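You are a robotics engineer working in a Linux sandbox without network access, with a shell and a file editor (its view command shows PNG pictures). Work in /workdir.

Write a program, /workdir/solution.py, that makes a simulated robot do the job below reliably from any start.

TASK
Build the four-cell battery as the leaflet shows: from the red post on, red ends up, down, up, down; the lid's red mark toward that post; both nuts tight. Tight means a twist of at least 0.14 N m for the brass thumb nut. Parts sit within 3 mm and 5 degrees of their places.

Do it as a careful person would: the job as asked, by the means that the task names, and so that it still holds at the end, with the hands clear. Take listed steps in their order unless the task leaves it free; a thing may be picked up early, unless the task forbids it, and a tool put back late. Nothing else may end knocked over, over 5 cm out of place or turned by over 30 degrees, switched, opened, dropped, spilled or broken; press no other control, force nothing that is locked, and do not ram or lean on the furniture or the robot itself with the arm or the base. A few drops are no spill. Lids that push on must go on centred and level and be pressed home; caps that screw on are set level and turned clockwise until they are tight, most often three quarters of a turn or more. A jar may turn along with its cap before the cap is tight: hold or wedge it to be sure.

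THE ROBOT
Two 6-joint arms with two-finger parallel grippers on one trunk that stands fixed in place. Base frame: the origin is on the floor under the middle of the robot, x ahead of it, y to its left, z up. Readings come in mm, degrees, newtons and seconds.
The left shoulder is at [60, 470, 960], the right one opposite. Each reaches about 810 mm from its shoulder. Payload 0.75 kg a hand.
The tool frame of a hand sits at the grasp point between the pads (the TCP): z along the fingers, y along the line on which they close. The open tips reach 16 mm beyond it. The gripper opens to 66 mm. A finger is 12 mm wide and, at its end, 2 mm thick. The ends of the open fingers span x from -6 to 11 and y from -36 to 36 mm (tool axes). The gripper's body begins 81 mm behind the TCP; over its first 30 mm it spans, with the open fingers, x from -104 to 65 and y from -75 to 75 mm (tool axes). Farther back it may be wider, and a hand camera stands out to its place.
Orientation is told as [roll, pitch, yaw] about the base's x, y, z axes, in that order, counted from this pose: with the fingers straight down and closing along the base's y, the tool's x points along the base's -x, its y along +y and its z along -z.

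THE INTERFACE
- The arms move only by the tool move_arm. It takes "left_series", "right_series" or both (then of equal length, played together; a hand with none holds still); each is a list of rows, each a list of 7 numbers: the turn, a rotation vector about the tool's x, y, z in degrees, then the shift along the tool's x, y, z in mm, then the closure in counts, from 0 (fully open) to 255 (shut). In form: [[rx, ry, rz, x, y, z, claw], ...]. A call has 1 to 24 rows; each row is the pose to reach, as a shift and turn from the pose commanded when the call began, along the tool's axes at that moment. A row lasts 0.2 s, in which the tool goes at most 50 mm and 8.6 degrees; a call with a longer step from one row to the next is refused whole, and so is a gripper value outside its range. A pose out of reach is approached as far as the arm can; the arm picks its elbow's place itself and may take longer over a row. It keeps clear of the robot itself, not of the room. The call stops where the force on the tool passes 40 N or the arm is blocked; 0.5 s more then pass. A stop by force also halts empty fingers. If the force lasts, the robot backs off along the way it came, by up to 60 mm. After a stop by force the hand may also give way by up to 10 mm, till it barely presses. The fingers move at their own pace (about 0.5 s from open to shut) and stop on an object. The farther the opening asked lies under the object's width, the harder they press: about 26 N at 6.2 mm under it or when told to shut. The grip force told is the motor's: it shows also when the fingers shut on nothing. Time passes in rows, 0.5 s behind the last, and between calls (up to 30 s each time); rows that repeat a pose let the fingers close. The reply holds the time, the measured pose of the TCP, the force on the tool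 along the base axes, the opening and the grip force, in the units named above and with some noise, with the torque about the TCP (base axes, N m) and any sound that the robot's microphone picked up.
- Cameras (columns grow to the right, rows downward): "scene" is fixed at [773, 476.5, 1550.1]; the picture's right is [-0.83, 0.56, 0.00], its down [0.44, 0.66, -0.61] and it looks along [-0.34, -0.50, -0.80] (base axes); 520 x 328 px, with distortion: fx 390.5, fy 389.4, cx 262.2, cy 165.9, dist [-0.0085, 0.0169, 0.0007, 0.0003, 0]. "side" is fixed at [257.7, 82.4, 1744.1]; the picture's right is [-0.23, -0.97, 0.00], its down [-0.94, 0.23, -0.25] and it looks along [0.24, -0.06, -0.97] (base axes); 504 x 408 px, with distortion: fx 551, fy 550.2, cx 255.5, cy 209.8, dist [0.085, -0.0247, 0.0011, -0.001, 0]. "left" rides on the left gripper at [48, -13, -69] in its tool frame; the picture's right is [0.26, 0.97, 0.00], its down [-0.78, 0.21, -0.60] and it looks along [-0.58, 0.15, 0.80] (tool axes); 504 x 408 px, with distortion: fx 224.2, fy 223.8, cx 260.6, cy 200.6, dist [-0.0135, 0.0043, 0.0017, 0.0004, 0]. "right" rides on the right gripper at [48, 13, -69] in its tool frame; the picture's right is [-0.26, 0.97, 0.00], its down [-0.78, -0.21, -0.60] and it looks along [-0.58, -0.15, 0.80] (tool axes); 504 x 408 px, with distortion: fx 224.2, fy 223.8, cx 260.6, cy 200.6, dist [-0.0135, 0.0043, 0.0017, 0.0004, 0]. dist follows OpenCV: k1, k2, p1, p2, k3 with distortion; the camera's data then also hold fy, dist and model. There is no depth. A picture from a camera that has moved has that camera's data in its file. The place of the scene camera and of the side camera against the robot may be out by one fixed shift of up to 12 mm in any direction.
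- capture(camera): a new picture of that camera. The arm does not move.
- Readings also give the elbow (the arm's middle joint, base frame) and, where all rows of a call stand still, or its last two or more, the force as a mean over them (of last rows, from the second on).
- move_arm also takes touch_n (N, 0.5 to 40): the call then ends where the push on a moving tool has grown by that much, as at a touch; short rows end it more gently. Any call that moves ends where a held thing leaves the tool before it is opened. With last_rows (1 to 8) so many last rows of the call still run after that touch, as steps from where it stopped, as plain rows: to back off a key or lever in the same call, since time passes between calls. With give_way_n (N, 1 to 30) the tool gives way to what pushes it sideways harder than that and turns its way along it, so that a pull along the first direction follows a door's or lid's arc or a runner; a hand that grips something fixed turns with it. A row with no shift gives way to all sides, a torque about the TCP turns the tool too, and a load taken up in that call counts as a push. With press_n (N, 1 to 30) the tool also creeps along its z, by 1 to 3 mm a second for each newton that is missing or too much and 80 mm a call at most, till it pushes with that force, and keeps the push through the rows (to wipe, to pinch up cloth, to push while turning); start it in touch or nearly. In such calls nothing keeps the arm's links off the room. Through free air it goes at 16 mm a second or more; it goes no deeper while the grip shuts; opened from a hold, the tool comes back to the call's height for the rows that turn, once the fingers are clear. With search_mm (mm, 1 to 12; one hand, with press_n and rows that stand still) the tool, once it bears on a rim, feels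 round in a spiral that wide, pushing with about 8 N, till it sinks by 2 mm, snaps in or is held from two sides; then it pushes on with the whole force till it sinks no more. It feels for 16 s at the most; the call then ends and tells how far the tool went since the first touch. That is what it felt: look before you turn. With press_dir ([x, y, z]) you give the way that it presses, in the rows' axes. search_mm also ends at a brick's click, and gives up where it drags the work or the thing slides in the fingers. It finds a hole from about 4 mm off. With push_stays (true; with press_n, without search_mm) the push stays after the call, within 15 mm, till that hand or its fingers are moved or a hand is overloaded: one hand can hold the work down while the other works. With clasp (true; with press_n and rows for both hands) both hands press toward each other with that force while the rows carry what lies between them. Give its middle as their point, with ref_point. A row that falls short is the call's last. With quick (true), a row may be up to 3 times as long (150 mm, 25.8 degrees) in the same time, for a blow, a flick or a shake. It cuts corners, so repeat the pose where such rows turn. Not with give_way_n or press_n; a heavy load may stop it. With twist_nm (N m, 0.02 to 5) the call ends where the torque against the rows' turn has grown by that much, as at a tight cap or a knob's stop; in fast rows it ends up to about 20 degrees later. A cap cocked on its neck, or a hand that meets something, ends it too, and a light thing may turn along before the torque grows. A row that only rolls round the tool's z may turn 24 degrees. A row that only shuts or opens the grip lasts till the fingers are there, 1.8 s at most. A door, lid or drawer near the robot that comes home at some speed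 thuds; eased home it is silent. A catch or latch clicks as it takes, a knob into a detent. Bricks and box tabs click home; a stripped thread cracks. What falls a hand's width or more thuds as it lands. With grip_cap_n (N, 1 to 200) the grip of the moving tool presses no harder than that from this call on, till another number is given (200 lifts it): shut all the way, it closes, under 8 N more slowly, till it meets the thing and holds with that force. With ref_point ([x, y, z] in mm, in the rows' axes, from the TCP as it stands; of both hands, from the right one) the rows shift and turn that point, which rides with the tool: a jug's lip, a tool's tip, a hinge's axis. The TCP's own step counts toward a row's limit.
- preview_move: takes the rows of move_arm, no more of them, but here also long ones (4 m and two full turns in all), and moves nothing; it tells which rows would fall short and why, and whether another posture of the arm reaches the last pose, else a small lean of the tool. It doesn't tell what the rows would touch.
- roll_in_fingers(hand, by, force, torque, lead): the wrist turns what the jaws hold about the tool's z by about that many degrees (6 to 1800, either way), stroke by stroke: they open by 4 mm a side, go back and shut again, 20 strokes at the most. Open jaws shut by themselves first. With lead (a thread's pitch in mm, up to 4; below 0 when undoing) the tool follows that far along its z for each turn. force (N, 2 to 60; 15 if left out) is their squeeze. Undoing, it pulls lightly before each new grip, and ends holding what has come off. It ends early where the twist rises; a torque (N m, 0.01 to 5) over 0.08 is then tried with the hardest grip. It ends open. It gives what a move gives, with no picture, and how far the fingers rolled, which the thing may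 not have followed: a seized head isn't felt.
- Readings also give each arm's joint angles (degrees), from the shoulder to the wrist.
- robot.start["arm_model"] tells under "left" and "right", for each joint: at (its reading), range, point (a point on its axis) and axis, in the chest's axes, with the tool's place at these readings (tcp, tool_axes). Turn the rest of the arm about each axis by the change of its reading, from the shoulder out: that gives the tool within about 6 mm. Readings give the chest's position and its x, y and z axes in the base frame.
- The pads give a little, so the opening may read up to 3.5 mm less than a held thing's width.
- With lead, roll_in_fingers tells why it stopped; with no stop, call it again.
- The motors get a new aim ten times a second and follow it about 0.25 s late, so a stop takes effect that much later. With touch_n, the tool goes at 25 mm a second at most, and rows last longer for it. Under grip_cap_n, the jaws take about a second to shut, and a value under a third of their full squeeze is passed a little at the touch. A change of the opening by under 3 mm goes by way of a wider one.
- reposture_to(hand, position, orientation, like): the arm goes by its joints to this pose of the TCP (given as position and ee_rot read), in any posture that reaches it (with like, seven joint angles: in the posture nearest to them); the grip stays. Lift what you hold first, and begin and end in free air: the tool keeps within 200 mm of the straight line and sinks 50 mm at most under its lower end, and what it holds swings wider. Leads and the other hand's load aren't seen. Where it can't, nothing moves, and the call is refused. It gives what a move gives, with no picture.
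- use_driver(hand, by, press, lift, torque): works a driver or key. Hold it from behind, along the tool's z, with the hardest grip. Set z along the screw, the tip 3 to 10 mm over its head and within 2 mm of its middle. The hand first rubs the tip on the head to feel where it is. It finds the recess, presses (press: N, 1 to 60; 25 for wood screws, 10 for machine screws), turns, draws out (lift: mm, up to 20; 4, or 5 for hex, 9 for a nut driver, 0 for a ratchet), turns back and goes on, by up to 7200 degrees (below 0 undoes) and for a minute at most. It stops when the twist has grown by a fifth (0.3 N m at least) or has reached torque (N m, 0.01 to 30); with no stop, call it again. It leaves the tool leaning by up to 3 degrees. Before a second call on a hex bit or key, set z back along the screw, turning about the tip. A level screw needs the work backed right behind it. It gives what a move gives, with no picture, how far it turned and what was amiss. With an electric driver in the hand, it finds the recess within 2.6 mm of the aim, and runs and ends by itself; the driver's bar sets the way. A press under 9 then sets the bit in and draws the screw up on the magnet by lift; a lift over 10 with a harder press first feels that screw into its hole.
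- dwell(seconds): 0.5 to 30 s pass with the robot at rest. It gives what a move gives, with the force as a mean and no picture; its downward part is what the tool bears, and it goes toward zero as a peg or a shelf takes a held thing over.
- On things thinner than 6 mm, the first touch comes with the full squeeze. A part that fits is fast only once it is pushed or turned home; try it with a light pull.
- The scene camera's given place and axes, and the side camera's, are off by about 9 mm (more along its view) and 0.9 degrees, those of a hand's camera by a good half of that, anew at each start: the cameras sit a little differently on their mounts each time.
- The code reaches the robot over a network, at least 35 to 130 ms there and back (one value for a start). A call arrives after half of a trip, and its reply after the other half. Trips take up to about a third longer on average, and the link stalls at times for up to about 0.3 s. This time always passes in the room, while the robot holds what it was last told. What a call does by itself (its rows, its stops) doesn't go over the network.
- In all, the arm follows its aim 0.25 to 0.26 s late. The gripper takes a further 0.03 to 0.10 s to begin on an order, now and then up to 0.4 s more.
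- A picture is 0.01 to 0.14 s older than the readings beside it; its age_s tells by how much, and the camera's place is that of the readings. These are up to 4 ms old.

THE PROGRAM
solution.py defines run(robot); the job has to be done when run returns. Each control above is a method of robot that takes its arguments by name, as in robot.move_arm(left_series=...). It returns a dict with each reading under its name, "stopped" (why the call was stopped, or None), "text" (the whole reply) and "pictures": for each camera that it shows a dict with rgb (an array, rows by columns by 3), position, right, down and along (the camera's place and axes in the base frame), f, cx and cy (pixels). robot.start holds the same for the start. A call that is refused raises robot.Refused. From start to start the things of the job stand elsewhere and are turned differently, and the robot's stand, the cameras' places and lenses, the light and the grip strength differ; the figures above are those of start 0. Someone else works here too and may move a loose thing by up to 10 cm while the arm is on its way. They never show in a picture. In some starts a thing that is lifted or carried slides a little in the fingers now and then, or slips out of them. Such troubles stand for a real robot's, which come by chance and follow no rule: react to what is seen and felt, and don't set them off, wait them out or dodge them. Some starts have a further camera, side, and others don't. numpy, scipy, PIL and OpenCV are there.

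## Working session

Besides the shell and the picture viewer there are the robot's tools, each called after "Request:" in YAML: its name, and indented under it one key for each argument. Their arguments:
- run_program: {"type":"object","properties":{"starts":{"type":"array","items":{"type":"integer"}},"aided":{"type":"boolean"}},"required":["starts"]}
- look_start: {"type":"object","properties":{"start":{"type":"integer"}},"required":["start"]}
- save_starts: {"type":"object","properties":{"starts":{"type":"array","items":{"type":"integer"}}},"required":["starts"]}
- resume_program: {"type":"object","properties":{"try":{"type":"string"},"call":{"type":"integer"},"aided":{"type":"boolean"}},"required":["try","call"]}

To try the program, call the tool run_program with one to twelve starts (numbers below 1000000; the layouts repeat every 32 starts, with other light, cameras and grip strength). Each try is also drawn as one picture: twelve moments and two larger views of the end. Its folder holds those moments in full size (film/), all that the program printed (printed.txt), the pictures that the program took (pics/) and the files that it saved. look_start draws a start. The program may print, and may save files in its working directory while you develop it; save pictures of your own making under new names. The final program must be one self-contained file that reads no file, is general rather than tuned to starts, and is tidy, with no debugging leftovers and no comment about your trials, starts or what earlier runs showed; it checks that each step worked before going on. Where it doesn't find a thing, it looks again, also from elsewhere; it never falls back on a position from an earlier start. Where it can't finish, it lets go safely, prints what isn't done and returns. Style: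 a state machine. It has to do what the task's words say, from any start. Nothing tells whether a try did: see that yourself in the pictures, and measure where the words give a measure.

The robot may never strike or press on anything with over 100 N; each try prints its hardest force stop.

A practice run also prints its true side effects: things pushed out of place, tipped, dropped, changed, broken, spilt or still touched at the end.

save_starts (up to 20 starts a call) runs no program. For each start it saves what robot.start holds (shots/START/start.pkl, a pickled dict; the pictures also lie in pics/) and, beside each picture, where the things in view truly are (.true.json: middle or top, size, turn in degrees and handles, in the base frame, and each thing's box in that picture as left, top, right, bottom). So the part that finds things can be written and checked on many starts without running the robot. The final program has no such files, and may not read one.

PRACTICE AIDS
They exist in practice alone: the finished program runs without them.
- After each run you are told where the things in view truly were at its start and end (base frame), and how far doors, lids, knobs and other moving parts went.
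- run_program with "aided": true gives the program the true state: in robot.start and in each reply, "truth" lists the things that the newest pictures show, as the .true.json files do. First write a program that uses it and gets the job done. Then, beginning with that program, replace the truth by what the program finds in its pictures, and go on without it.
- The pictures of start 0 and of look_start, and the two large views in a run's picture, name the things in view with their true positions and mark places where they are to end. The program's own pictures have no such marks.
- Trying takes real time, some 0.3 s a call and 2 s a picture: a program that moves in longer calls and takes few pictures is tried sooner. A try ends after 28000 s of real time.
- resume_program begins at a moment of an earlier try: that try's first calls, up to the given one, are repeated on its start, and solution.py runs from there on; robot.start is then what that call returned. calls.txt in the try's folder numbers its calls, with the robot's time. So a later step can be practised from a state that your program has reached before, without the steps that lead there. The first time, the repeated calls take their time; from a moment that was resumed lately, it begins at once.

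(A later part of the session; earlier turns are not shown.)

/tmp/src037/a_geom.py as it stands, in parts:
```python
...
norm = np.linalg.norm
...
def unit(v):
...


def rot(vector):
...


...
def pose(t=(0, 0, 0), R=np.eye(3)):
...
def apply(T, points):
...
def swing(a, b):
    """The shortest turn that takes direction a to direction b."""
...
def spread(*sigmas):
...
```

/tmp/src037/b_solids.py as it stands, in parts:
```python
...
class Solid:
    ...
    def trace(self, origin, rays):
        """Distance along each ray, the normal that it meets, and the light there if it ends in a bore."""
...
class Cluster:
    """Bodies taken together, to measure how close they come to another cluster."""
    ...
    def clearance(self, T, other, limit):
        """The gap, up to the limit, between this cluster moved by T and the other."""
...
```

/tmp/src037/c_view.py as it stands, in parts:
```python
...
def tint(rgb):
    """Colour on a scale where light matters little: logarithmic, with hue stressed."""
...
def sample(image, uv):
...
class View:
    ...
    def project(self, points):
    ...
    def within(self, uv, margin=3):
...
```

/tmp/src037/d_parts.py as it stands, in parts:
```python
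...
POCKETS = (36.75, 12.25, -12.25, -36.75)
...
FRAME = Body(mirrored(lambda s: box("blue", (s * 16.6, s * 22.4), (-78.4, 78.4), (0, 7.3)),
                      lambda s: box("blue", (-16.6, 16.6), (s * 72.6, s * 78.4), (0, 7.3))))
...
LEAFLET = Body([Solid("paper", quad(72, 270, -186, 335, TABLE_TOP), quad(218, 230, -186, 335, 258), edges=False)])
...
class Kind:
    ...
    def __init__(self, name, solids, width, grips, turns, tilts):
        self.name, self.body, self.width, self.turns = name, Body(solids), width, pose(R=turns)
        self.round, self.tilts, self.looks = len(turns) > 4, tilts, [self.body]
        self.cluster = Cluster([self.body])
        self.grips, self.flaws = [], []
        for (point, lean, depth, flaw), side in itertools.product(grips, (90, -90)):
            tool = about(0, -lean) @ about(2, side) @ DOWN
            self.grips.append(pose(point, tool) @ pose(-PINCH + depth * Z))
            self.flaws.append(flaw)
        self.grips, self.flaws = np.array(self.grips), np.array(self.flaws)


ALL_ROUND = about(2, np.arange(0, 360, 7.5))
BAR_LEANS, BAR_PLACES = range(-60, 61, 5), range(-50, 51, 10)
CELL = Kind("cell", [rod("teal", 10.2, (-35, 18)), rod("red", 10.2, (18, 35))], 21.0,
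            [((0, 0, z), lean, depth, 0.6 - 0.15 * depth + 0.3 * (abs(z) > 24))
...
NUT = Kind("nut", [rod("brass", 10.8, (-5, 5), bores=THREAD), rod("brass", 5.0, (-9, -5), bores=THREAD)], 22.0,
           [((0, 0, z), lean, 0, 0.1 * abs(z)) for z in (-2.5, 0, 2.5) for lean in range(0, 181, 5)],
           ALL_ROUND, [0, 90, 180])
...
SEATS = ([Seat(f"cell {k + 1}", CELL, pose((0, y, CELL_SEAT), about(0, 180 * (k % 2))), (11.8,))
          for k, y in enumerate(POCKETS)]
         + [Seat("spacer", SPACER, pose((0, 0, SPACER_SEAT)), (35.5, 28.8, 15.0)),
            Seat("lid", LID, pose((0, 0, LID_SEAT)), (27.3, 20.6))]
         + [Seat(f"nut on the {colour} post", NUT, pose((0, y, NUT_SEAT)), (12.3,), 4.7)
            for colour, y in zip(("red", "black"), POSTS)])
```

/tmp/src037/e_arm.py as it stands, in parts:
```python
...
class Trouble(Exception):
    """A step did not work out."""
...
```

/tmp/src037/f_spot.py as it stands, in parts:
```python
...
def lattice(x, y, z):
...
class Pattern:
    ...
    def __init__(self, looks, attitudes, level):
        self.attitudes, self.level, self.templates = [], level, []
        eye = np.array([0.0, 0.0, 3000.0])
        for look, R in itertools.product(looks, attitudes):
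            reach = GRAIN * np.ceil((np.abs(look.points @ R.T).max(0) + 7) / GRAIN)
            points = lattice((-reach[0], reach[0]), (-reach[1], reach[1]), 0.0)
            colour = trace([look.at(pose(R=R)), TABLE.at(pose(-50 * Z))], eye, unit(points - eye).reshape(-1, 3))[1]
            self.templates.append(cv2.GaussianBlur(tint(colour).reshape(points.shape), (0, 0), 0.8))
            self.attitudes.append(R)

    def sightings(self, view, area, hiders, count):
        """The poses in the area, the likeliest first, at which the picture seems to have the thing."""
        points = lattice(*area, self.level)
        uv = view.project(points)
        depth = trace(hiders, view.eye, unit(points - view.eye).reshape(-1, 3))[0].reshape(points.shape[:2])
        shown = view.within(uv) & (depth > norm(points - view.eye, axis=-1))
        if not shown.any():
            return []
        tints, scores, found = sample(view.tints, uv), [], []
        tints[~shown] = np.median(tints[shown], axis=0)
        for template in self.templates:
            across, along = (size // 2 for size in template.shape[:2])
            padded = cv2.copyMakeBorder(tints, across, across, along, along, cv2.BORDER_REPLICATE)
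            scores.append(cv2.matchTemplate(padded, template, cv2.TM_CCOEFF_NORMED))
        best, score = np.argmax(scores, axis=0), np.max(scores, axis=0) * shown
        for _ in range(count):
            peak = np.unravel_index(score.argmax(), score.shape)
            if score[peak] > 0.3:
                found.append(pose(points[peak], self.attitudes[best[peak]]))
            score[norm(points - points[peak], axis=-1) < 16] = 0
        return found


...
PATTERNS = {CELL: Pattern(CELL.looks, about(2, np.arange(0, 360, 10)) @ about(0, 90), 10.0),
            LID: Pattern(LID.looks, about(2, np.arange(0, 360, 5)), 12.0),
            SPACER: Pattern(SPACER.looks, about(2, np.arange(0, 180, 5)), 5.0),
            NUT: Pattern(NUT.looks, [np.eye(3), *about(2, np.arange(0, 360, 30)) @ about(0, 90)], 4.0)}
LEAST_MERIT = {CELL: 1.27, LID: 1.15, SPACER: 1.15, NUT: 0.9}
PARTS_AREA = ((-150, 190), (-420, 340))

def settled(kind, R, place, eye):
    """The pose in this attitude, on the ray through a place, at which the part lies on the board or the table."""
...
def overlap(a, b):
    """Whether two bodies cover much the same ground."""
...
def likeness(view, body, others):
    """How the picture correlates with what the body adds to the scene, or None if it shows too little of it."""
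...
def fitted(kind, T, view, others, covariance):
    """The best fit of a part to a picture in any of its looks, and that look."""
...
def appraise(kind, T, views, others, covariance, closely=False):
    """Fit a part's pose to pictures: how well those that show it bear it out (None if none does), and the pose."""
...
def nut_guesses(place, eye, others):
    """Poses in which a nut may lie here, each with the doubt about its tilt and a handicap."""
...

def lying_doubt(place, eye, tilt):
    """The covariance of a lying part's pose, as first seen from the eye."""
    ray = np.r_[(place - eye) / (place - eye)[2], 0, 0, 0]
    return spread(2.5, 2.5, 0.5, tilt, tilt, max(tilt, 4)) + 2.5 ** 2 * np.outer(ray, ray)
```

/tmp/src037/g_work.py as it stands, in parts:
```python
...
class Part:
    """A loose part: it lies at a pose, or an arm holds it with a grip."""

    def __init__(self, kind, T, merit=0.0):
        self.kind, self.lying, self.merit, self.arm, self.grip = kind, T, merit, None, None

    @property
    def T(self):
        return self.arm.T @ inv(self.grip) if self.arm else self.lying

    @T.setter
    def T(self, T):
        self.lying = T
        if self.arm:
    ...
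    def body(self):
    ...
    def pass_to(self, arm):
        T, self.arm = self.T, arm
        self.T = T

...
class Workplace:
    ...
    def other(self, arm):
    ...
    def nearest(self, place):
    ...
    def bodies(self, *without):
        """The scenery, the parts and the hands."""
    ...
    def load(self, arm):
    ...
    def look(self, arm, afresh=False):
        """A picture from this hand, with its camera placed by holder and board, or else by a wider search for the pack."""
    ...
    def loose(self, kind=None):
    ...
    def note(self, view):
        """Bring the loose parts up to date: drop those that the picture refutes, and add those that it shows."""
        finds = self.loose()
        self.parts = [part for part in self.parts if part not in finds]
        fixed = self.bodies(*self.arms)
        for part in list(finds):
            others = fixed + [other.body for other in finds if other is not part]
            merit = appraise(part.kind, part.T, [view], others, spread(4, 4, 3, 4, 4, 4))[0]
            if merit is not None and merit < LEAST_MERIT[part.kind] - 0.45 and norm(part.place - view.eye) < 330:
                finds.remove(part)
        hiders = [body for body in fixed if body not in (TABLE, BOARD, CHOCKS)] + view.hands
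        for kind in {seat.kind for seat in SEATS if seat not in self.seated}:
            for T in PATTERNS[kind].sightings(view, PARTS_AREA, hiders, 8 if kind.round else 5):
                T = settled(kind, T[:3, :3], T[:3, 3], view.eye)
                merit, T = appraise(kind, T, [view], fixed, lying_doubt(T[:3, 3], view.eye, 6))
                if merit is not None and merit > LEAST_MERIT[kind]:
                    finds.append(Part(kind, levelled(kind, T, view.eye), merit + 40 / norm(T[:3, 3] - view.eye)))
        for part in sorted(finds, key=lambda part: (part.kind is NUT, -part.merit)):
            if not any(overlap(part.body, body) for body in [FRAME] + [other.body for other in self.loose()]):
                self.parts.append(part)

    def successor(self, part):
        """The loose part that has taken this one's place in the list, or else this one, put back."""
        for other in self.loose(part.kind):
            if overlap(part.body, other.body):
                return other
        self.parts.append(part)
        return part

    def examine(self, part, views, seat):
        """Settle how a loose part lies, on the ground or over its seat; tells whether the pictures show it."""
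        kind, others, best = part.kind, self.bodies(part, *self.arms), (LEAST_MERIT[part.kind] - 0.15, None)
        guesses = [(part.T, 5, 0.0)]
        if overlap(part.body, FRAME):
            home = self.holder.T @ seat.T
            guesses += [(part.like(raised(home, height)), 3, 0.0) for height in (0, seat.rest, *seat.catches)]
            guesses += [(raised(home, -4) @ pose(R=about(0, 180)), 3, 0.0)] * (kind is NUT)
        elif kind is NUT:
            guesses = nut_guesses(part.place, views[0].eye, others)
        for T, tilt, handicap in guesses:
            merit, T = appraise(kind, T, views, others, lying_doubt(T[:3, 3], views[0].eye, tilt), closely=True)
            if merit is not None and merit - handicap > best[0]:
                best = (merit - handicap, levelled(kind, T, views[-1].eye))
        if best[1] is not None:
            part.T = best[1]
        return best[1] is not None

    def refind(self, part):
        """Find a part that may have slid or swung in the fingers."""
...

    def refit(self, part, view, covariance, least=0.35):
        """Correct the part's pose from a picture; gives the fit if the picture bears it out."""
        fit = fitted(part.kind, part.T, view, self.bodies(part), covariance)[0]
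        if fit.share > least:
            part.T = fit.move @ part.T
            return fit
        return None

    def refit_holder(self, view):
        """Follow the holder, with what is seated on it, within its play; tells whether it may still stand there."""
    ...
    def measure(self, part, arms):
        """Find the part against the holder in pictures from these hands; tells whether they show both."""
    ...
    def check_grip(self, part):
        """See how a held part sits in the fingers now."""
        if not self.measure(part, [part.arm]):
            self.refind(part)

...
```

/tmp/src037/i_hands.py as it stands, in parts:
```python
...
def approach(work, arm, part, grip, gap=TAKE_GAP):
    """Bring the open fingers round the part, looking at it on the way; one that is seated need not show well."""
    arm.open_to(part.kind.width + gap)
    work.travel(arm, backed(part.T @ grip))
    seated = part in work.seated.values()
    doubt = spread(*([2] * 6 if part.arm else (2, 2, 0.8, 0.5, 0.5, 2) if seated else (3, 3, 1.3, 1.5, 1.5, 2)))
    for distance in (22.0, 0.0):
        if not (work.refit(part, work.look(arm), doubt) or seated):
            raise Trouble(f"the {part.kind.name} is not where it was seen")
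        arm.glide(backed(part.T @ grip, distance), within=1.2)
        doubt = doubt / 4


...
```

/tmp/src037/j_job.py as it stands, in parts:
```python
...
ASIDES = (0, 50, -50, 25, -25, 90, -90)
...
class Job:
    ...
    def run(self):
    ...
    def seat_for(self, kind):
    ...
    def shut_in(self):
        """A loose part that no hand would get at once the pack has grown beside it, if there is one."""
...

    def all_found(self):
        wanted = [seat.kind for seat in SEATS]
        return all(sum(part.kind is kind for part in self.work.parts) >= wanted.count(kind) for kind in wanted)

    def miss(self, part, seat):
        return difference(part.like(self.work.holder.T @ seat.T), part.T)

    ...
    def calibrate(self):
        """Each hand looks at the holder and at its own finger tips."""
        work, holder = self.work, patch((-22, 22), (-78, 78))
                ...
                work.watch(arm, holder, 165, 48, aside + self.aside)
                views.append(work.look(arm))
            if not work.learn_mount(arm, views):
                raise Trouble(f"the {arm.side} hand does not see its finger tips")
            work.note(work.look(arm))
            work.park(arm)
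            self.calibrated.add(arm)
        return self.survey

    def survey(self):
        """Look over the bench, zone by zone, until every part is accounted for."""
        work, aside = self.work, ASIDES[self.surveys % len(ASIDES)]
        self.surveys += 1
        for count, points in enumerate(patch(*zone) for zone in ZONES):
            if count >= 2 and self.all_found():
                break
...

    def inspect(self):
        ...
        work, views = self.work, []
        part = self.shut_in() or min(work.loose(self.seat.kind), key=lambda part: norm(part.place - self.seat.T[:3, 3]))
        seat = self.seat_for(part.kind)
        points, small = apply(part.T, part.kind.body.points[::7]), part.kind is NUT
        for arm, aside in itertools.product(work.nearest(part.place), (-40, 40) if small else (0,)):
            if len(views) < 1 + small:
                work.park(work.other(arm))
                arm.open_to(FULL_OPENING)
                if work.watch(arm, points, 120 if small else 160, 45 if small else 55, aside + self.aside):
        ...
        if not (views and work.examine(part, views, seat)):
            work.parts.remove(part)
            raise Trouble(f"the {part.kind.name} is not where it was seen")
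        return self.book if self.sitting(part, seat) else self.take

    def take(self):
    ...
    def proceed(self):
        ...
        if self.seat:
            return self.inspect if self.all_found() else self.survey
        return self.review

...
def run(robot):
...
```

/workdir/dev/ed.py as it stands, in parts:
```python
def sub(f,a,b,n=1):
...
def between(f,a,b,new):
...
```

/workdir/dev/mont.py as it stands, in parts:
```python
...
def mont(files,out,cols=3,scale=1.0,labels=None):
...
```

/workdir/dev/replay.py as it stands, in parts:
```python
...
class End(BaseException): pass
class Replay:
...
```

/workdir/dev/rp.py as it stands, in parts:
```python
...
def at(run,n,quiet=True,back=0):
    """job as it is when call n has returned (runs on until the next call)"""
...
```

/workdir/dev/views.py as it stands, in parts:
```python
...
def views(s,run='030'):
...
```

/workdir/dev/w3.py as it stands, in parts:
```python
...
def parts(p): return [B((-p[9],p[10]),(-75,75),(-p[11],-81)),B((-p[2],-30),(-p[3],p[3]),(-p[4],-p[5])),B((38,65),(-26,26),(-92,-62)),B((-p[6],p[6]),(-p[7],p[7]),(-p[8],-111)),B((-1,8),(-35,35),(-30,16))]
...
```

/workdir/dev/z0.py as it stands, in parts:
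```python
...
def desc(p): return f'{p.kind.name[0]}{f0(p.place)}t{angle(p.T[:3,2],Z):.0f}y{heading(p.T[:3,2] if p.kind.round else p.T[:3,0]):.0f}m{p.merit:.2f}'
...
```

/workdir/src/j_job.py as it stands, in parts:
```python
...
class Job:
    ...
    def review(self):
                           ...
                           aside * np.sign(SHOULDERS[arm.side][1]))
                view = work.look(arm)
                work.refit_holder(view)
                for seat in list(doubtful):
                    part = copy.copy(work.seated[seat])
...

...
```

```bash
cd /workdir/dev; export OMP_NUM_THREADS=1; python3 - <<'E'
from ed import *
sub('f_spot.py','''def lying_doubt(place, eye, tilt):''','''def propped_guesses(kind, T, eye, others):
    """Poses that look much like this one from the eye, with the part tipped and resting on the other bodies."""
    place, length = T[:3, 3], T[:3, 2 if kind.round else 1]
    ray, props, guesses = unit(place - eye), Cluster(others), []
    if kind is NUT:
        guesses = [guess[0] for guess in nut_guesses(place, eye, others)]
    for tip, roll in itertools.product(range(-60, 61, 15) if kind is not NUT else (), (0, 25, -25)):
        tipped = rot(tip * unit(np.cross(ray, length))) @ length
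        level = tipped * (1, 1, 0)
        if not (roll and kind.round):
            R = rot(roll * tipped) @ swing(level, tipped) @ swing(length, level) @ T[:3, :3]
            guesses.append(settled(kind, R, place, eye))
    for guess in guesses:
        while kind.cluster.clearance(guess, props, 0) < -1.5:
            guess[:3, 3] -= 2.5 * ray
    return guesses


def lying_doubt(place, eye, tilt):''')
sub('g_work.py','''    """A loose part: it lies at a pose, or an arm holds it with a grip."""

    def __init__(self, kind, T, merit=0.0):
        self.kind, self.lying, self.merit, self.arm, self.grip = kind, T, merit, None, None
''','''    """A loose part: it lies at a pose, on the ground or propped on other things, or an arm holds it with a grip."""

    def __init__(self, kind, T, merit=0.0, propped=False):
        self.kind, self.lying, self.merit, self.propped, self.arm, self.grip = kind, T, merit, propped, None, None
''')
sub('g_work.py','''        T, self.arm = self.T, arm
''','''        T, self.arm, self.propped = self.T, arm, False
''')
between('g_work.py','''        finds = self.loose()
        self.parts = [part for part in self.parts if part not in finds]''','''        hiders = [body for body in fixed''','''        for part in self.loose():
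            merit = appraise(part.kind, part.T, [view], self.bodies(part, *self.arms), spread(4, 4, 3, 4, 4, 4))[0]
            if merit is not None and merit < LEAST_MERIT[part.kind] - 0.45 and norm(part.place - view.eye) < 330:
                self.parts.remove(part)
        finds = [part for part in self.loose() if not part.propped]
        self.parts = [part for part in self.parts if part not in finds]
        fixed = self.bodies(*self.arms)
''')
sub('g_work.py','''            if not any(overlap(part.body, body) for body in [FRAME] + [other.body for other in self.loose()]):
                self.parts.append(part)
''','''            flat = [other.body for other in self.loose() if not other.propped]
            if not any(overlap(part.body, body) for body in [FRAME] + flat):
                self.parts.append(part)

    def seek_propped(self, kind, views):
        """Search the pictures for a part that leans or lies on other things, as after a fall."""
        others, options, best = self.bodies(*self.arms), [], (LEAST_MERIT[kind], None)
        for view in views:
            hiders = [LEAFLET] + [part.body for part in self.parts if part.kind is kind] + view.hands
            for T in PATTERNS[kind].sightings(view, PARTS_AREA, hiders, 4):
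                options += [(likeness(view, kind.body.at(guess), others) or 0.0, guess, view)
                            for guess in propped_guesses(kind, T, view.eye, others)]
        for _, T, view in sorted(options, key=lambda option: -option[0])[:16]:
            near = [other for other in views if other is not view and norm(other.eye - T[:3, 3]) < 300]
            merit, T = appraise(kind, T, [view] + near, others, lying_doubt(T[:3, 3], view.eye, 8))
            if merit is not None and merit > best[0]:
                best = (merit, T)
        if best[1] is not None:
            self.parts.append(Part(kind, best[1], best[0], propped=True))
''')
sub('g_work.py','''        for other in self.loose(part.kind):
            if overlap(part.body, other.body):
                return other
''','''        for other in sorted(self.loose(part.kind), key=lambda other: other is not part):
            if overlap(part.body, other.body):
                return other
''')
sub('g_work.py','''        if overlap(part.body, FRAME):
            home''','''        if part.propped:
            guesses += [(T, 8, 0.05) for T in propped_guesses(kind, part.T, views[0].eye, others)]
        elif overlap(part.body, FRAME):
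            home''')
between('j_job.py','    def all_found(self):','    def miss(self','''    def missing(self):
        """The kinds of which fewer parts are known than there are seats."""
        wanted = [seat.kind for seat in SEATS]
        return {kind for kind in wanted if sum(part.kind is kind for part in self.work.parts) < wanted.count(kind)}

''')
sub('j_job.py','''        work, aside = self.work, ASIDES[self.surveys % len(ASIDES)]''','''        work, aside, views = self.work, ASIDES[self.surveys % len(ASIDES)], []''')
sub('j_job.py','count >= 2 and self.all_found()','count >= 2 and not self.missing()')
sub('j_job.py','''                work.note(work.look(arm))
        if not work.loose(self.seat.kind):''','''                views.append(work.look(arm))
                work.note(views[-1])
        for kind in self.missing():
            work.seek_propped(kind, views)
        if not work.loose(self.seat.kind):''')
sub('j_job.py','return self.inspect if self.all_found() else self.survey','return self.survey if self.missing() else self.inspect')
sub('j_job.py','''        part = self.shut_in() or min(work.loose(self.seat.kind), key=lambda part: norm(part.place - self.seat.T[:3, 3]))
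        seat = self.seat_for(part.kind)
        points, small = apply(part.T, part.kind.body.points[::7]), part.kind is NUT
        for arm, aside in itertools.product(work.nearest(part.place), (-40, 40) if small else (0,)):
            if len(views) < 1 + small:
''','''        part = self.shut_in() or min(work.loose(self.seat.kind),
                                     key=lambda part: (not part.propped, norm(part.place - self.seat.T[:3, 3])))
        seat, points, small = self.seat_for(part.kind), apply(part.T, part.kind.body.points[::7]), part.kind is NUT
        asides = (-40, 40) if small or part.propped else (0,)
        for arm, aside in itertools.product(work.nearest(part.place), asides):
            if len(views) < len(asides):
''')
sub('j_job.py','''            work.parts.remove(part)
            raise Trouble(f"the {part.kind.name} is not where it was seen")''','''            work.parts.remove(part)
            if part.kind in self.missing():
                work.seek_propped(part.kind, views)
            raise Trouble(f"the {part.kind.name} is not where it was seen")''')
E
cat > g1.py <<'E'
"""replay one survey with the present source and show what seek_propped finds"""
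from rp import *
old=Workplace.seek_propped;a0=lib.appraise
def seek(self,kind,views):
    t=time.process_time()
    def ap(kind,T,vs,o,c,closely=False):
        m,T2=a0(kind,T,vs,o,c,closely);pr('   ',lib.desc(Part(kind,T)),'->',lib.desc(Part(kind,T2,m or 0)),[round(a0(kind,T2,[v],o,spread(1,1,1,1,1,1))[0] or 0,2) for v in vs]) if os.environ.get('V') else 0;return m,T2
    lib.appraise=ap;old(self,kind,views);lib.appraise=a0
    pr(kind.name,'cpu %.0f'%(time.process_time()-t),[lib.desc(p) for p in self.parts if p.propped]);raise End()
Workplace.seek_propped=seek
Part.propped=False
for n in sys.argv[2:]:
    R,job=at(sys.argv[1],int(n)+1);R.log=Replay(sys.argv[1]).log
    try: job.run()
    except End: pass
E
V=1 timeout 500 python3 g1.py 037_start102 112 273; cat /tmp/a1.txt; ls -la /tmp/alias1.pkl
```

```text
    c[-74 -45 10]t90y-0m0.00 -> c[-74 -45 10]t90y-0m0.37 [np.float64(0.49), 0, np.float64(0.11), 0]
    c[-74 -60 16]t100y28m0.00 -> c[-74 -60 16]t100y28m0.45 [np.float64(0.52), 0, np.float64(0.3), 0]
    c[-73 -67 19]t104y43m0.00 -> c[-73 -67 19]t104y43m0.45 [np.float64(0.47), 0, np.float64(0.32), 0]
    c[-74 -53 13]t95y14m0.00 -> c[-74 -53 13]t95y14m0.39 [np.float64(0.48), 0, np.float64(0.15), 0]
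    c[-74 -53 13]t85y-14m0.00 -> c[-74 -53 13]t85y-14m0.35 [np.float64(0.5), 0, np.float64(0.07), 0]
    c[-21 -79 24]t95y166m0.00 -> c[-21 -79 24]t95y166m0.27 [np.float64(0.5), 0, np.float64(0.07), np.float64(0.01)]
    c[-21 -80 24]t90y180m0.00 -> c[-20 -47 13]t98y-170m0.85 [np.float64(0.64), 0, np.float64(1.25), np.float64(0.82)]
    c[-21 -77 23]t100y152m0.00 -> c[-21 -77 23]t100y152m0.26 [np.float64(0.45), 0, 0, np.float64(0.03)]
    c[-21 -79 24]t104y137m0.00 -> c[-21 -79 24]t104y137m0.28 [np.float64(0.41), 0, 0, np.float64(0.02)]
    c[-80 -48 19]t105y-4m0.00 -> c[-80 -48 19]t105y-4m0.47 [np.float64(0.39), 0, 0]
    c[-74 -60 16]t80y-28m0.00 -> c[-74 -60 16]t80y-28m0.23 [np.float64(0.44), 0, np.float64(0.01), 0]
    c[-22 -86 26]t85y-166m0.00 -> c[-22 -86 26]t85y-166m0.16 [np.float64(0.35), 0, 0]
    c[-74 -50 10]t90y-0m0.00 -> c[-74 -50 10]t90y-0m0.41 [np.float64(0.41), 0, 0]
    c[-73 -72 20]t108y58m0.00 -> c[-73 -72 20]t108y58m0.29 [np.float64(0.3), 0, np.float64(0.18), 0]
    c[-84 -46 25]t119y-8m0.00 -> c[-84 -46 25]t119y-8m0.41 [np.float64(0.33), 0, 0]
    c[-21 -79 24]t108y122m0.00 -> c[-21 -79 24]t108y122m0.16 [np.float64(0.34), 0, 0, np.float64(0.03)]
cell cpu 11 []
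    c[-29 -47 22]t102y-171m0.00 -> c[-28 -43 23]t109y-166m1.27 [np.float64(1.19), 0, 0]
    c[-33 -44 26]t90y180m0.00 -> c[-35 -40 27]t100y-174m1.18 [np.float64(1.19), 0, 0]
    c[-31 -46 24]t114y-161m0.00 -> c[-27 -43 23]t112y-162m1.37 [np.float64(1.36), 0, 0]
    c[-40 -39 33]t78y171m0.00 -> c[-40 -39 33]t78y171m0.66 [np.float64(0.58), 0, 0]
    c[-35 -43 28]t125y-150m0.00 -> c[-29 -39 28]t120y-154m1.41 [np.float64(1.37), 0, 0]
    c[-39 -40 32]t135y-135m0.00 -> c[-35 -39 29]t137y-126m1.12 [np.float64(1.1), 0, 0]
    c[-78 -59 18]t104y27m0.00 -> c[-78 -59 18]t104y27m0.50 [np.float64(0.53), 0, np.float64(0.38), 0]
    c[-79 -61 19]t105y26m0.00 -> c[-79 -61 19]t105y26m0.49 [np.float64(0.52), 0, np.float64(0.39), 0]
    c[-76 -46 10]t90y-0m0.00 -> c[-76 -46 10]t90y-0m0.37 [np.float64(0.49), 0, np.float64(0.1), 0]
    c[-77 -54 15]t98y13m0.00 -> c[-77 -54 15]t98y13m0.41 [np.float64(0.53), 0, np.float64(0.23), 0]
    c[-75 -65 19]t104y43m0.00 -> c[-75 -65 19]t104y43m0.44 [np.float64(0.52), 0, np.float64(0.35), 0]
    c[-77 -52 15]t97y13m0.00 -> c[-77 -52 15]t97y13m0.39 [np.float64(0.56), 0, np.float64(0.17), 0]
    c[-76 -44 10]t90y-0m0.00 -> c[-76 -44 10]t90y-0m0.35 [np.float64(0.54), 0, np.float64(0.09), 0]
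    c[-77 -54 15]t82y-13m0.00 -> c[-77 -54 15]t82y-13m0.35 [np.float64(0.48), 0, np.float64(0.08), 0]
    c[-78 -51 13]t95y14m0.00 -> c[-78 -51 13]t95y14m0.37 [np.float64(0.47), 0, np.float64(0.2), 0]
    c[-80 -43 10]t90y-0m0.00 -> c[-80 -43 10]t90y-0m0.38 [np.float64(0.46), 0, np.float64(0.21), 0]
cell cpu 11 ['c[-29 -39 28]t120y-154m1.41']
-rw-r--r-- 1 agent agent 9095 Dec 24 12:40 /tmp/alias1.pkl
```

```bash
cd /workdir/dev; export OMP_NUM_THREADS=1; cat > pv.py <<'E'
"""pv.py RUN n...: raw pictures of calls"""
from replay import *
R=Replay(sys.argv[1]);want=list(map(int,sys.argv[2:]));ims=[];labels=[]
for n,e in enumerate(R.log[1:],1):
    for c in (e[2].get('pictures') or {}):
        if n in want: ims.append((255*(cv2.imread(R.files[c][R.used[c]])/255)**.7).astype(np.uint8));labels.append(f'{n} {c}')
        R.used[c]+=1
mont(ims,'/workdir/pics/a.png',int(os.environ.get('C',3)),float(os.environ.get('S',.85)),labels)
E
python3 pv.py 037_start102 121 124 127 130 133 286 290 294 297
```

```text
(no output)
```

View /workdir/pics/a.png

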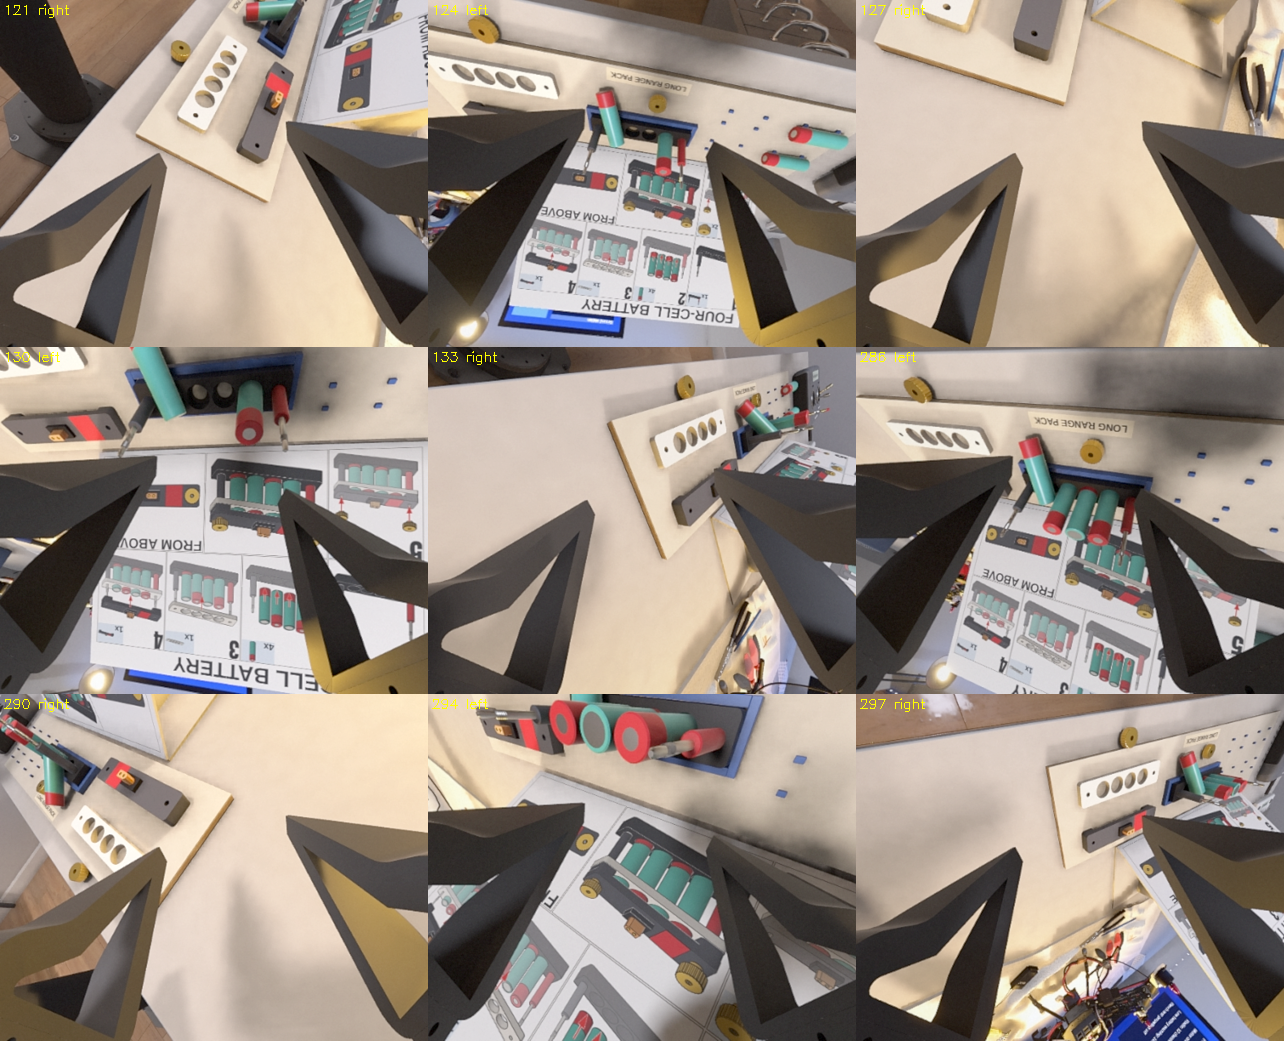

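```bash
cd /workdir/dev; export OMP_NUM_THREADS=1; python3 - <<'E'
from ed import *
sub('f_spot.py','''        self.attitudes, self.level, self.templates = [], level, []
''','''        self.attitudes, self.level, self.templates = [], level, []
        self.paints = tint([0.85 * solid.colour for solid in looks[0].solids])
''')
between('f_spot.py','''    def sightings(self''','''        tints[~shown] = np.median''','''    def sightings(self, view, area, hiders, count, props=()):
        """The poses in the area, the likeliest first, at which the picture seems to have the thing.

        Where the picture should show a prop, only what is more like the thing than like the prop counts.
        """
        points = lattice(*area, self.level)
        uv, rays = view.project(points), unit(points - view.eye).reshape(-1, 3)
        tints, scores, found = sample(view.tints, uv), [], []
        depth = trace(hiders, view.eye, rays)[0].reshape(points.shape[:2])
        _, colour, owner = (a.reshape(*depth.shape, -1) for a in trace(props, view.eye, rays))
        foreign = norm(tints[..., None, :] - self.paints, axis=-1).min(-1) < norm(tints - tint(colour), axis=-1)
        shown = view.within(uv) & (depth > norm(points - view.eye, axis=-1)) & (foreign | (owner[..., 0] < 0))
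        if not shown.any():
            return []
''')
between('g_work.py','''        others, options, best = self.bodies(*self.arms), [], (LEAST_MERIT[kind], None)''','''                options += [(likeness''','''        others, options, best = self.bodies(*self.arms), [], (LEAST_MERIT_PROPPED, None)
        props = [FRAME, self.holder] + [part.body for part in self.parts]
        for view in views:
            for T in PATTERNS[kind].sightings(view, PARTS_AREA, [LEAFLET] + view.hands, 4, props):
''')
sub('f_spot.py','''PARTS_AREA = (''','''LEAST_MERIT_PROPPED = 0.95
PARTS_AREA = (''')
E
V=1 timeout 500 python3 g1.py 037_start102 112 2>&1 | cut -c1-70;  timeout 500 python3 g1.py 037_start102 199 273 301 324 350; cat /tmp/a1.txt
```

```text
    c[-30 -41 24]t104y-164m0.00 -> c[-29 -41 25]t105y-165m1.38 [np.flo
    c[-32 -40 26]t90y-170m0.00 -> c[-33 -40 28]t102y-166m1.30 [np.floa
    c[-32 -44 22]t100y-131m0.00 -> c[-32 -45 22]t96y-136m0.51 [np.floa
    c[-31 -41 25]t118y-158m0.00 -> c[-29 -40 27]t113y-161m1.30 [np.flo
    c[-32 -52 25]t90y-120m0.00 -> c[-33 -54 26]t92y-131m0.43 [np.float
    c[-34 -61 25]t90y-120m0.00 -> c[-36 -63 26]t95y-128m0.39 [np.float
    c[-33 -51 22]t100y-132m0.00 -> c[-34 -51 22]t98y-131m0.45 [np.floa
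    c[-37 -39 31]t131y-150m0.00 -> c[-30 -38 31]t119y-158m1.36 [np.flo
    c[-40 -39 34]t76y-176m0.00 -> c[-41 -38 35]t83y-175m1.01 [np.float
    c[-40 -39 34]t144y-137m0.00 -> c[-39 -38 32]t145y-132m0.99 [np.flo
    c[-23 -39 25]t117y-167m0.00 -> c[-27 -41 26]t117y-159m1.36 [np.flo
    c[-15 -28 47]t129y-14m0.00 -> c[-15 -30 46]t125y-5m0.71 [np.float6
    c[-25 -37 30]t130y-158m0.00 -> c[-28 -39 31]t130y-150m1.33 [np.flo
    c[-36 -47 25]t90y-120m0.00 -> c[-36 -47 25]t90y-120m0.30 [np.float
    c[-35 -38 22]t99y-132m0.00 -> c[-26 -41 25]t113y-158m1.16 [np.floa
    c[-27 -35 34]t142y-145m0.00 -> c[-29 -38 33]t135y-145m1.26 [np.flo
cell cpu 11 ['c[-29 -41 25]t105y-165m1.38']
cell cpu 11 ['c[-26 -41 23]t114y-159m1.47']
cell cpu 9 ['c[-30 -39 28]t119y-155m1.39']
lid cpu 37 ['l[25 -185 0]t1y0m1.20']
cell cpu 7 ['c[-27 -43 23]t113y-162m1.47']
cell cpu 10 ['c[-27 -43 24]t113y-162m1.53']
```

```bash
cd /workdir/dev; export OMP_NUM_THREADS=1; cat > a2.py <<'E'
import pickle,sys,numpy as np
O=[]
for f in sys.argv[1:]: O+=pickle.load(open(f,'rb'))
print(len(O))
for run,n,kind,who,held,row in O:
    b=row[0];alt=[r for r in row[1:] if abs(r[3]-b[3])>6]
    if not alt: continue
    sc=lambda r:r[1]**2/max(r[2],1)
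    a=max(alt,key=sc);sh=lambda r:r[1]/max(r[2],1)
    if sc(a)>.8*sc(b): print(run[4:],n,kind,who,held,f'base {b[1]}/{b[2]} {sh(b):.2f} d{b[3]:.1f} like {b[5] or 0:.2f} | alt {a[1]}/{a[2]} {sh(a):.2f} d{a[3]:.1f} side {a[4]:.1f} like {a[5] or 0:.2f} ratio {sc(a)/max(sc(b),1):.2f}')
E
python3 a2.py /tmp/alias1.pkl; pgrep -af a1.py
```

```text
86
start124 276 spacer approach False base 234/331 0.71 d-5.7 like 0.61 | alt 255/280 0.91 d-30.3 side 5.7 like 0.71 ratio 1.40
start124 278 spacer approach False base 255/345 0.74 d0.1 like 0.44 | alt 285/308 0.93 d-24.3 side 0.1 like 0.68 ratio 1.40
start124 283 spacer measure True base 202/326 0.62 d-0.1 like 0.43 | alt 227/291 0.78 d-24.4 side 0.5 like 0.56 ratio 1.41
start124 367 spacer measure True base 189/361 0.52 d-0.1 like 0.33 | alt 207/297 0.70 d-24.6 side 0.3 like 0.53 ratio 1.46
```

```bash
cd /workdir/dev; export OMP_NUM_THREADS=1; python3 - <<'E'
from ed import *
sub('g_work.py','''    def refit(self, part, view, covariance, least=0.35):''','''    def follow_shift(self, part, view):
        """Tells whether the part has been shifted lengthwise, which leaves most of its edges in place, and follows it."""
        others, options = self.bodies(part), []
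        for steps in range(-4, 5) if part.kind is not NUT else ():
            T = pose(steps * POCKETS[1] * part.kind.length(part.T)) @ part.T
            fit = fitted(part.kind, T, view, others, spread(3.5, 3.5, 2, 2, 2, 3))[0]
            options.append((fit.count * fit.share * (1.0 if steps else 1.2), fit.share, fit.move @ T))
        _, share, T = max(options, key=lambda option: option[0], default=(0, 0, part.T))
        shifted = share > 0.55 and abs((T[:3, 3] - part.place) @ part.kind.length(T)) > 9
        part.T = T if shifted else part.T
        return shifted

    def refit(self, part, view, covariance, least=0.35):''')
sub('g_work.py','''        if not self.measure(part, [part.arm]):
            self.refind(part)''','''        view = self.look(part.arm)
        self.follow_shift(part, view)
        if not (self.refit_holder(view) and self.refit(part, view, spread(2, 2, 2, 3, 3, 3))):
            self.refind(part)''')
sub('d_parts.py','''        self.grips, self.flaws = np.array(self.grips), np.array(self.flaws)
''','''        self.grips, self.flaws = np.array(self.grips), np.array(self.flaws)

    def length(self, T):
        """The direction of the part's length at this pose."""
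        return T[:3, 2 if self.round else 1]
''')
sub('f_spot.py','place, length = T[:3, 3], T[:3, 2 if kind.round else 1]','place, length = T[:3, 3], kind.length(T)')
sub('i_hands.py','''        if not (work.refit(part, work.look(arm), doubt) or seated):
            raise''','''        view = work.look(arm)
        if work.follow_shift(part, view) or not (work.refit(part, view, doubt) or seated):
            raise''')
E
cd ..; grep -A22 '!!c537' runs/037_start126/out.txt | cut -c1-260 | head -14; echo; grep -B4 -A28 '!!c355' runs/037_start104/out.txt | cut -c1-260; echo;  grep -A12 '!!c304' runs/037_start110/out.txt | cut -c1-260; grep -A16 '!!c572' runs/037_start110/out.txt | cut -c1-260;  grep -A9 '!!c48' runs/037_start108/out.txt | cut -c1-260
```

```text
!!c537 take: no hand can take the nut as it lies

#recover c537 t1308  
#inspect c539 t1341 nut on the black post R541:0.67 R543:0.60 -> n[-101 -42 2]t90y-175m1.29 
#take c543 t1358  pick right 20@-175 q104 R546:0.94 f0.70/0.1mm1d R549:0.93 f0.54/0.2mm0d R553:0.89 f0.51/0.6mm3d 
#carry c553 t1390  
#set_in c553 t1390  R557:0.84 f0.78/0.8mm1d L558:0.73 f0.41/1.0mm1d R561:0.70 f0.78/1.2mm3d L562:0.70 f0.59/0.7mm0d 
  LOWER [-0.1 0.6 16.8 -0.1 -0.1 0.2] 69@-83 right q90 11 [-0.6 0.5 11.3] 5 [-0.5 -0.5 5.9]
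  R570:0.72 f0.58/0.5mm1d L571:0.74 f0.56/0.5mm0d sit [0.0 -0.1 4.7 -0.2 -0.1 -0.0] 
#book c571 t1420  holder [-0.6 0.4 -0.2]
#screw_down c571 t1420  stroke right 180 0 R576:0.75 f0.58/0.6mm0d R578:0.67 f0.43/0.1mm0d 179 179 180 180 180 180 179 R629:0.96 f0.62/0.3mm1d R632:0.76 f0.54/0.7mm0d R637:0.64 f0.47/0.2mm0d 180 179 180 180 180 29S 35 6S 34 3S R693:0.60 f0.54/1.4mm1d 
#review c693 t1750  L696:0.90 sit [0.6 -0.2 -0.4 0.5 -0.8 1.0] sit [-0.6 0.5 0.0 -0.2 0.2 -0.0] sit [0.6 -0.5 1.1 1.3 0.6 0.0] sit [-0.0 -0.0 0.0 -0.3 0.2 -0.0] sit [-0.3 0.3 -0.3 -0.0 0.1 -0.0] sit [-0.3 -0.5 -0.4 0.8 -1.9 0.0] L698:0.86 R702:0.88 sit [-0.3 -
#clear c702 t1775  
#report c703 t1780  The battery is built and both nuts are tight.

#inspect c335 t814 nut on the red post L340:0.81 L344:0.83 -> n[-97 223 0]t0y-57m1.67 
#take c344 t852  pick left 35@180 q110 L347:0.83 f0.53/0.1mm0d L350:0.84 f0.67/0.2mm0d L354:0.84 f0.72/1.8mm0d 
#carry c354 t880  
#set_in c354 t880  
!!c355 set_in: the left arm was stopped: stopped in row 18 (left hand): the held thing left the tool; the commanded pose is now the measured one

#recover c355 t885  
#inspect c359 t895 nut on the red post R362:0.87 R364:0.65 
!!c364 -> n[-1 81 123]t0y-47m1.67 inspect: the nut is not where it was seen

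#recover c364 t910  
#inspect c366 t918 nut on the red post L369:0.67 L371:0.54 -> n[-13 96 12]t46y-112m1.54 
#take c371 t933  pick left 20@117 q61 L374:0.64 fNO 
!!c374 take: the nut is not where it was seen

#recover c374 t953  
#inspect c375 t957 nut on the red post L378:0.66 L381:0.65 -> n[-11 93 9]t48y-114m1.54 
#take c381 t977  pick left 19@96 q55 L386:0.82 f0.90/0.9mm0d L391:0.80 f0.88/0.1mm0d L396:0.77 f0.81/0.2mm0d 
#carry c396 t1017  
#set_in c396 t1017  L399:0.81 f0.90/0.4mm2d R400:0.74 f0.39/0.1mm0d L402:0.77 f0.82/0.4mm0d R403:0.78 f0.56/0.3mm1d 
  LOWER [0.2 -0.6 19.6 -0.1 -0.4 -0.0] 63@98 left q80 14 [-0.1 -0.1 13.0] 7 [0.9 -0.2 8.8] 6 [1.4 -0.5 6.0]
  L412:0.87 f0.64/0.3mm1d R413:0.78 f0.56/0.4mm1d sit [-0.3 -0.6 4.6 -0.1 1.0 0.0] 
#book c413 t1044  holder [-0.8 0.1 -0.2]
#screw_down c413 t1044  stroke right 125 40 R418:0.84 f0.61/1.1mm0d R420:0.84 f0.62/0.2mm0d 125 124 124 124 125 124 124 124 124 125 R485:0.69 f0.57/1.3mm0d R488:0.85 f0.64/1.4mm0d R490:0.88 f0.58/0.1mm0d 124 124 124 124 125 124 124 102S 33 1S 34 1S R563:0.84 f
#inspect c563 t1425 nut on the black post R567:0.90 R569:0.72 
!!c569 -> n[-94 -226 2]t90y-0m1.34 inspect: the nut is not where it was seen

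#recover c569 t1442  
#inspect c571 t1455 nut on the black post R573:0.88 R576:1.00 -> n[-94 -257 2]t52y-176m1.23 
#take c576 t1476  pick right 8@-105 q123 R580:0.98 f0.68/0.8mm0d R583:1.00 f0.85/0.3mm0d R587:1.00 f0.66/1.1mm0d 
#carry c587 t1511  
#set_in c587 t1511  R591:0.79 f0.90/0.3mm2d L592:0.60 f0.36/1.1mm0d R594:0.65 f0.78/0.5mm2d L595:0.62 f0.47/0.5mm1d 
  LOWER [1.0 -0.8 16.3 -0.2 -0.1 -0.0] 54@-61 right q66 10 [0.4 -0.0 11.0] 5 [1.1 -0.5 6.8]

!!c304 set_in: the right arm was stopped: stopped in row 9 (right hand): the held thing left the tool; the commanded pose is now the measured one

#recover c304 t751  
#survey c306 t755  L309:0.79 R314:0.76 L317:0.90 R320:0.96 L324:0.93 l[41 -205 0]t0y171m1.70 n[124 -221 0]t0y-20m1.65 n[-108 -59 0]t0y-55m1.60 
#inspect c324 t821 lid R328:0.77 -> l[41 -205 0]t0y171m1.75 
#take c328 t836  pick right 0@-125 q63 R331:0.63 f0.74/0.6mm0d R334:0.70 f0.73/0.4mm0d R338:0.00 f0.72/0.4mm0d 
#carry c338 t870  
#regrasp c338 t870  R340:0.63 f0.73/0.3mm0d 
#inspect c347 t890 lid R350:0.82 -> l[-25 -211 0]t0y-150m1.75 
#take c350 t899  pick right 45@120 q74 R354:0.00 f0.77/1.4mm0d R356:0.00 f0.71/0.1mm0d R360:0.00 f0.74/0.1mm1d 
#carry c360 t922  
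#set_in c360 t922  R364:0.94 f0.75/0.2mm1d L365:0.68 f0.67/0.8mm1d R367:0.94 f0.77/0.8mm1d L368:0.72 f0.80/0.7mm1d 
  LOWER [0.2 -0.0 31.7 -0.0 0.1 -0.1] 45@-89 right q62 26 [-0.5 -0.0 25.5] 20 [-0.8 0.2 20.0] 14 [-0.9 -0.5 13.3] 7 [-1.4 -0.5 5.9] 1 [-1.4 -0.3 0.5]
!!c572 set_in: the right arm was stopped: stopped in row 8 (right hand): the held thing left the tool; the commanded pose is now the measured one

#recover c572 t1467  
#survey c574 t1472  L577:0.89 R581:0.87 n[62 -205 11]t90y88m1.20 
#inspect c581 t1495 nut on the black post R583:0.00 R585:0.54 -> n[77 -210 2]t90y90m1.61 
#take c585 t1508  pick right 42@-73 q55 R589:0.32 f0.37/0.9mm1d R593:0.71 f0.37/0.3mm0d R597:0.70 fNO R598:0.72 
#carry c598 t1555  
#regrasp c598 t1555  R602:0.41 f0.48/1.1mm2d 
#inspect c609 t1588 nut on the black post R613:0.71 R616:1.00 -> n[-63 -250 11]t90y-29m1.61 
#take c616 t1610  pick right 15@-30 q92 R619:0.00 f0.56/1.9mm1d R621:0.00 f0.48/0.2mm0d R625:0.00 f0.74/0.9mm2d 
#carry c625 t1637  
#set_in c625 t1637  R629:0.31 f0.71/1.1mm2d L630:0.74 f0.65/1.5mm1d R632:0.44 f0.71/1.1mm0d L633:0.77 f0.36/0.6mm0d 
  LOWER [-0.4 -1.0 14.0 -0.3 0.3 -0.2] 72@173 right q81 8 [-1.1 -0.3 5.6]
  R640:0.51 f0.62/0.4mm1d L641:0.83 f0.81/1.0mm1d sit [0.2 0.6 4.5 0.2 -1.1 -0.0] 
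#book c641 t1668  holder [0.1 -0.3 0.5]
#screw_down c641 t1668  stroke right 140 40 R646:0.59 f0.49/0.6mm0d R650:0.63 f0.48/0.4mm0d 139 140 139 139 140 140 139 139 139 R704:0.48 f0.64/0.7mm1d R707:0.56 f0.51/1.2mm0d R709:0.64 f0.52/0.1mm0d 139 140 140 139 139 139 27S 33 37S 34 39 39 34 10S R786:0.54
#review c786 t2056  L789:0.95 sit [0.0 -0.3 -0.1 0.0 -0.4 0.1] sit [-0.4 0.3 -0.1 0.2 -0.6 -0.1] sit [-0.7 0.7 0.0 -0.0 0.1 0.0] sit [-1.6 0.3 -0.2 0.3 -1.9 -0.0] sit [0.6 -0.7 0.4 -0.1 0.9 0.0] sit [-0.3 -0.2 0.0 -0.9 0.4 0.0] sit [-0.1 0.1 -0.3 -0.4 0.2 0.0]
!!c48 take: no hand can take the spacer as it lies

#recover c48 t170  
#survey c49 t184  L52:0.75 R56:0.90 c[-45 136 10]t90y-90m1.83 l[25 -184 0]t0y0m1.75 c[18 242 9]t92y-88m1.62 c[-44 240 10]t90y-90m1.59 s[-94 -63 2]t12y167m1.59 c[16 135 10]t90y-89m1.57 n[-18 -282 9]t0y-2m1.66 n[-18 -153 9]t0y137m1.52 
#inspect c56 t211 cell 1 L59:0.53 -> c[15 135 10]t90y-89m1.71 
#take c59 t228  pick left 25@91 q63 L62:0.64 f0.78/0.6mm2d L65:0.62 f0.68/0.1mm0d L69:0.50 f0.66/0.9mm1d 
#carry c69 t260  L72:0.00 f0.66/0.4mm2d R76:0.79 f0.92/1.6mm1d R81:0.82 f0.78/0.4mm0d R89:0.84 f0.68/2.1mm2d 
#carry c89 t298  
#set_in c89 t298  R95:0.63 f0.67/1.5mm1d L96:0.79 f0.84/0.7mm1d R98:0.62 f0.73/0.9mm1d L99:0.77 f0.42/1.0mm1d 
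  LOWER [0.5 -0.3 15.9 -0.1 0.1 0.0] 45@-113 right q50 10 [0.4 0.3 12.5] 6 [-0.2 0.1 8.2] 2 [-1.3 -0.1 0.3]
```

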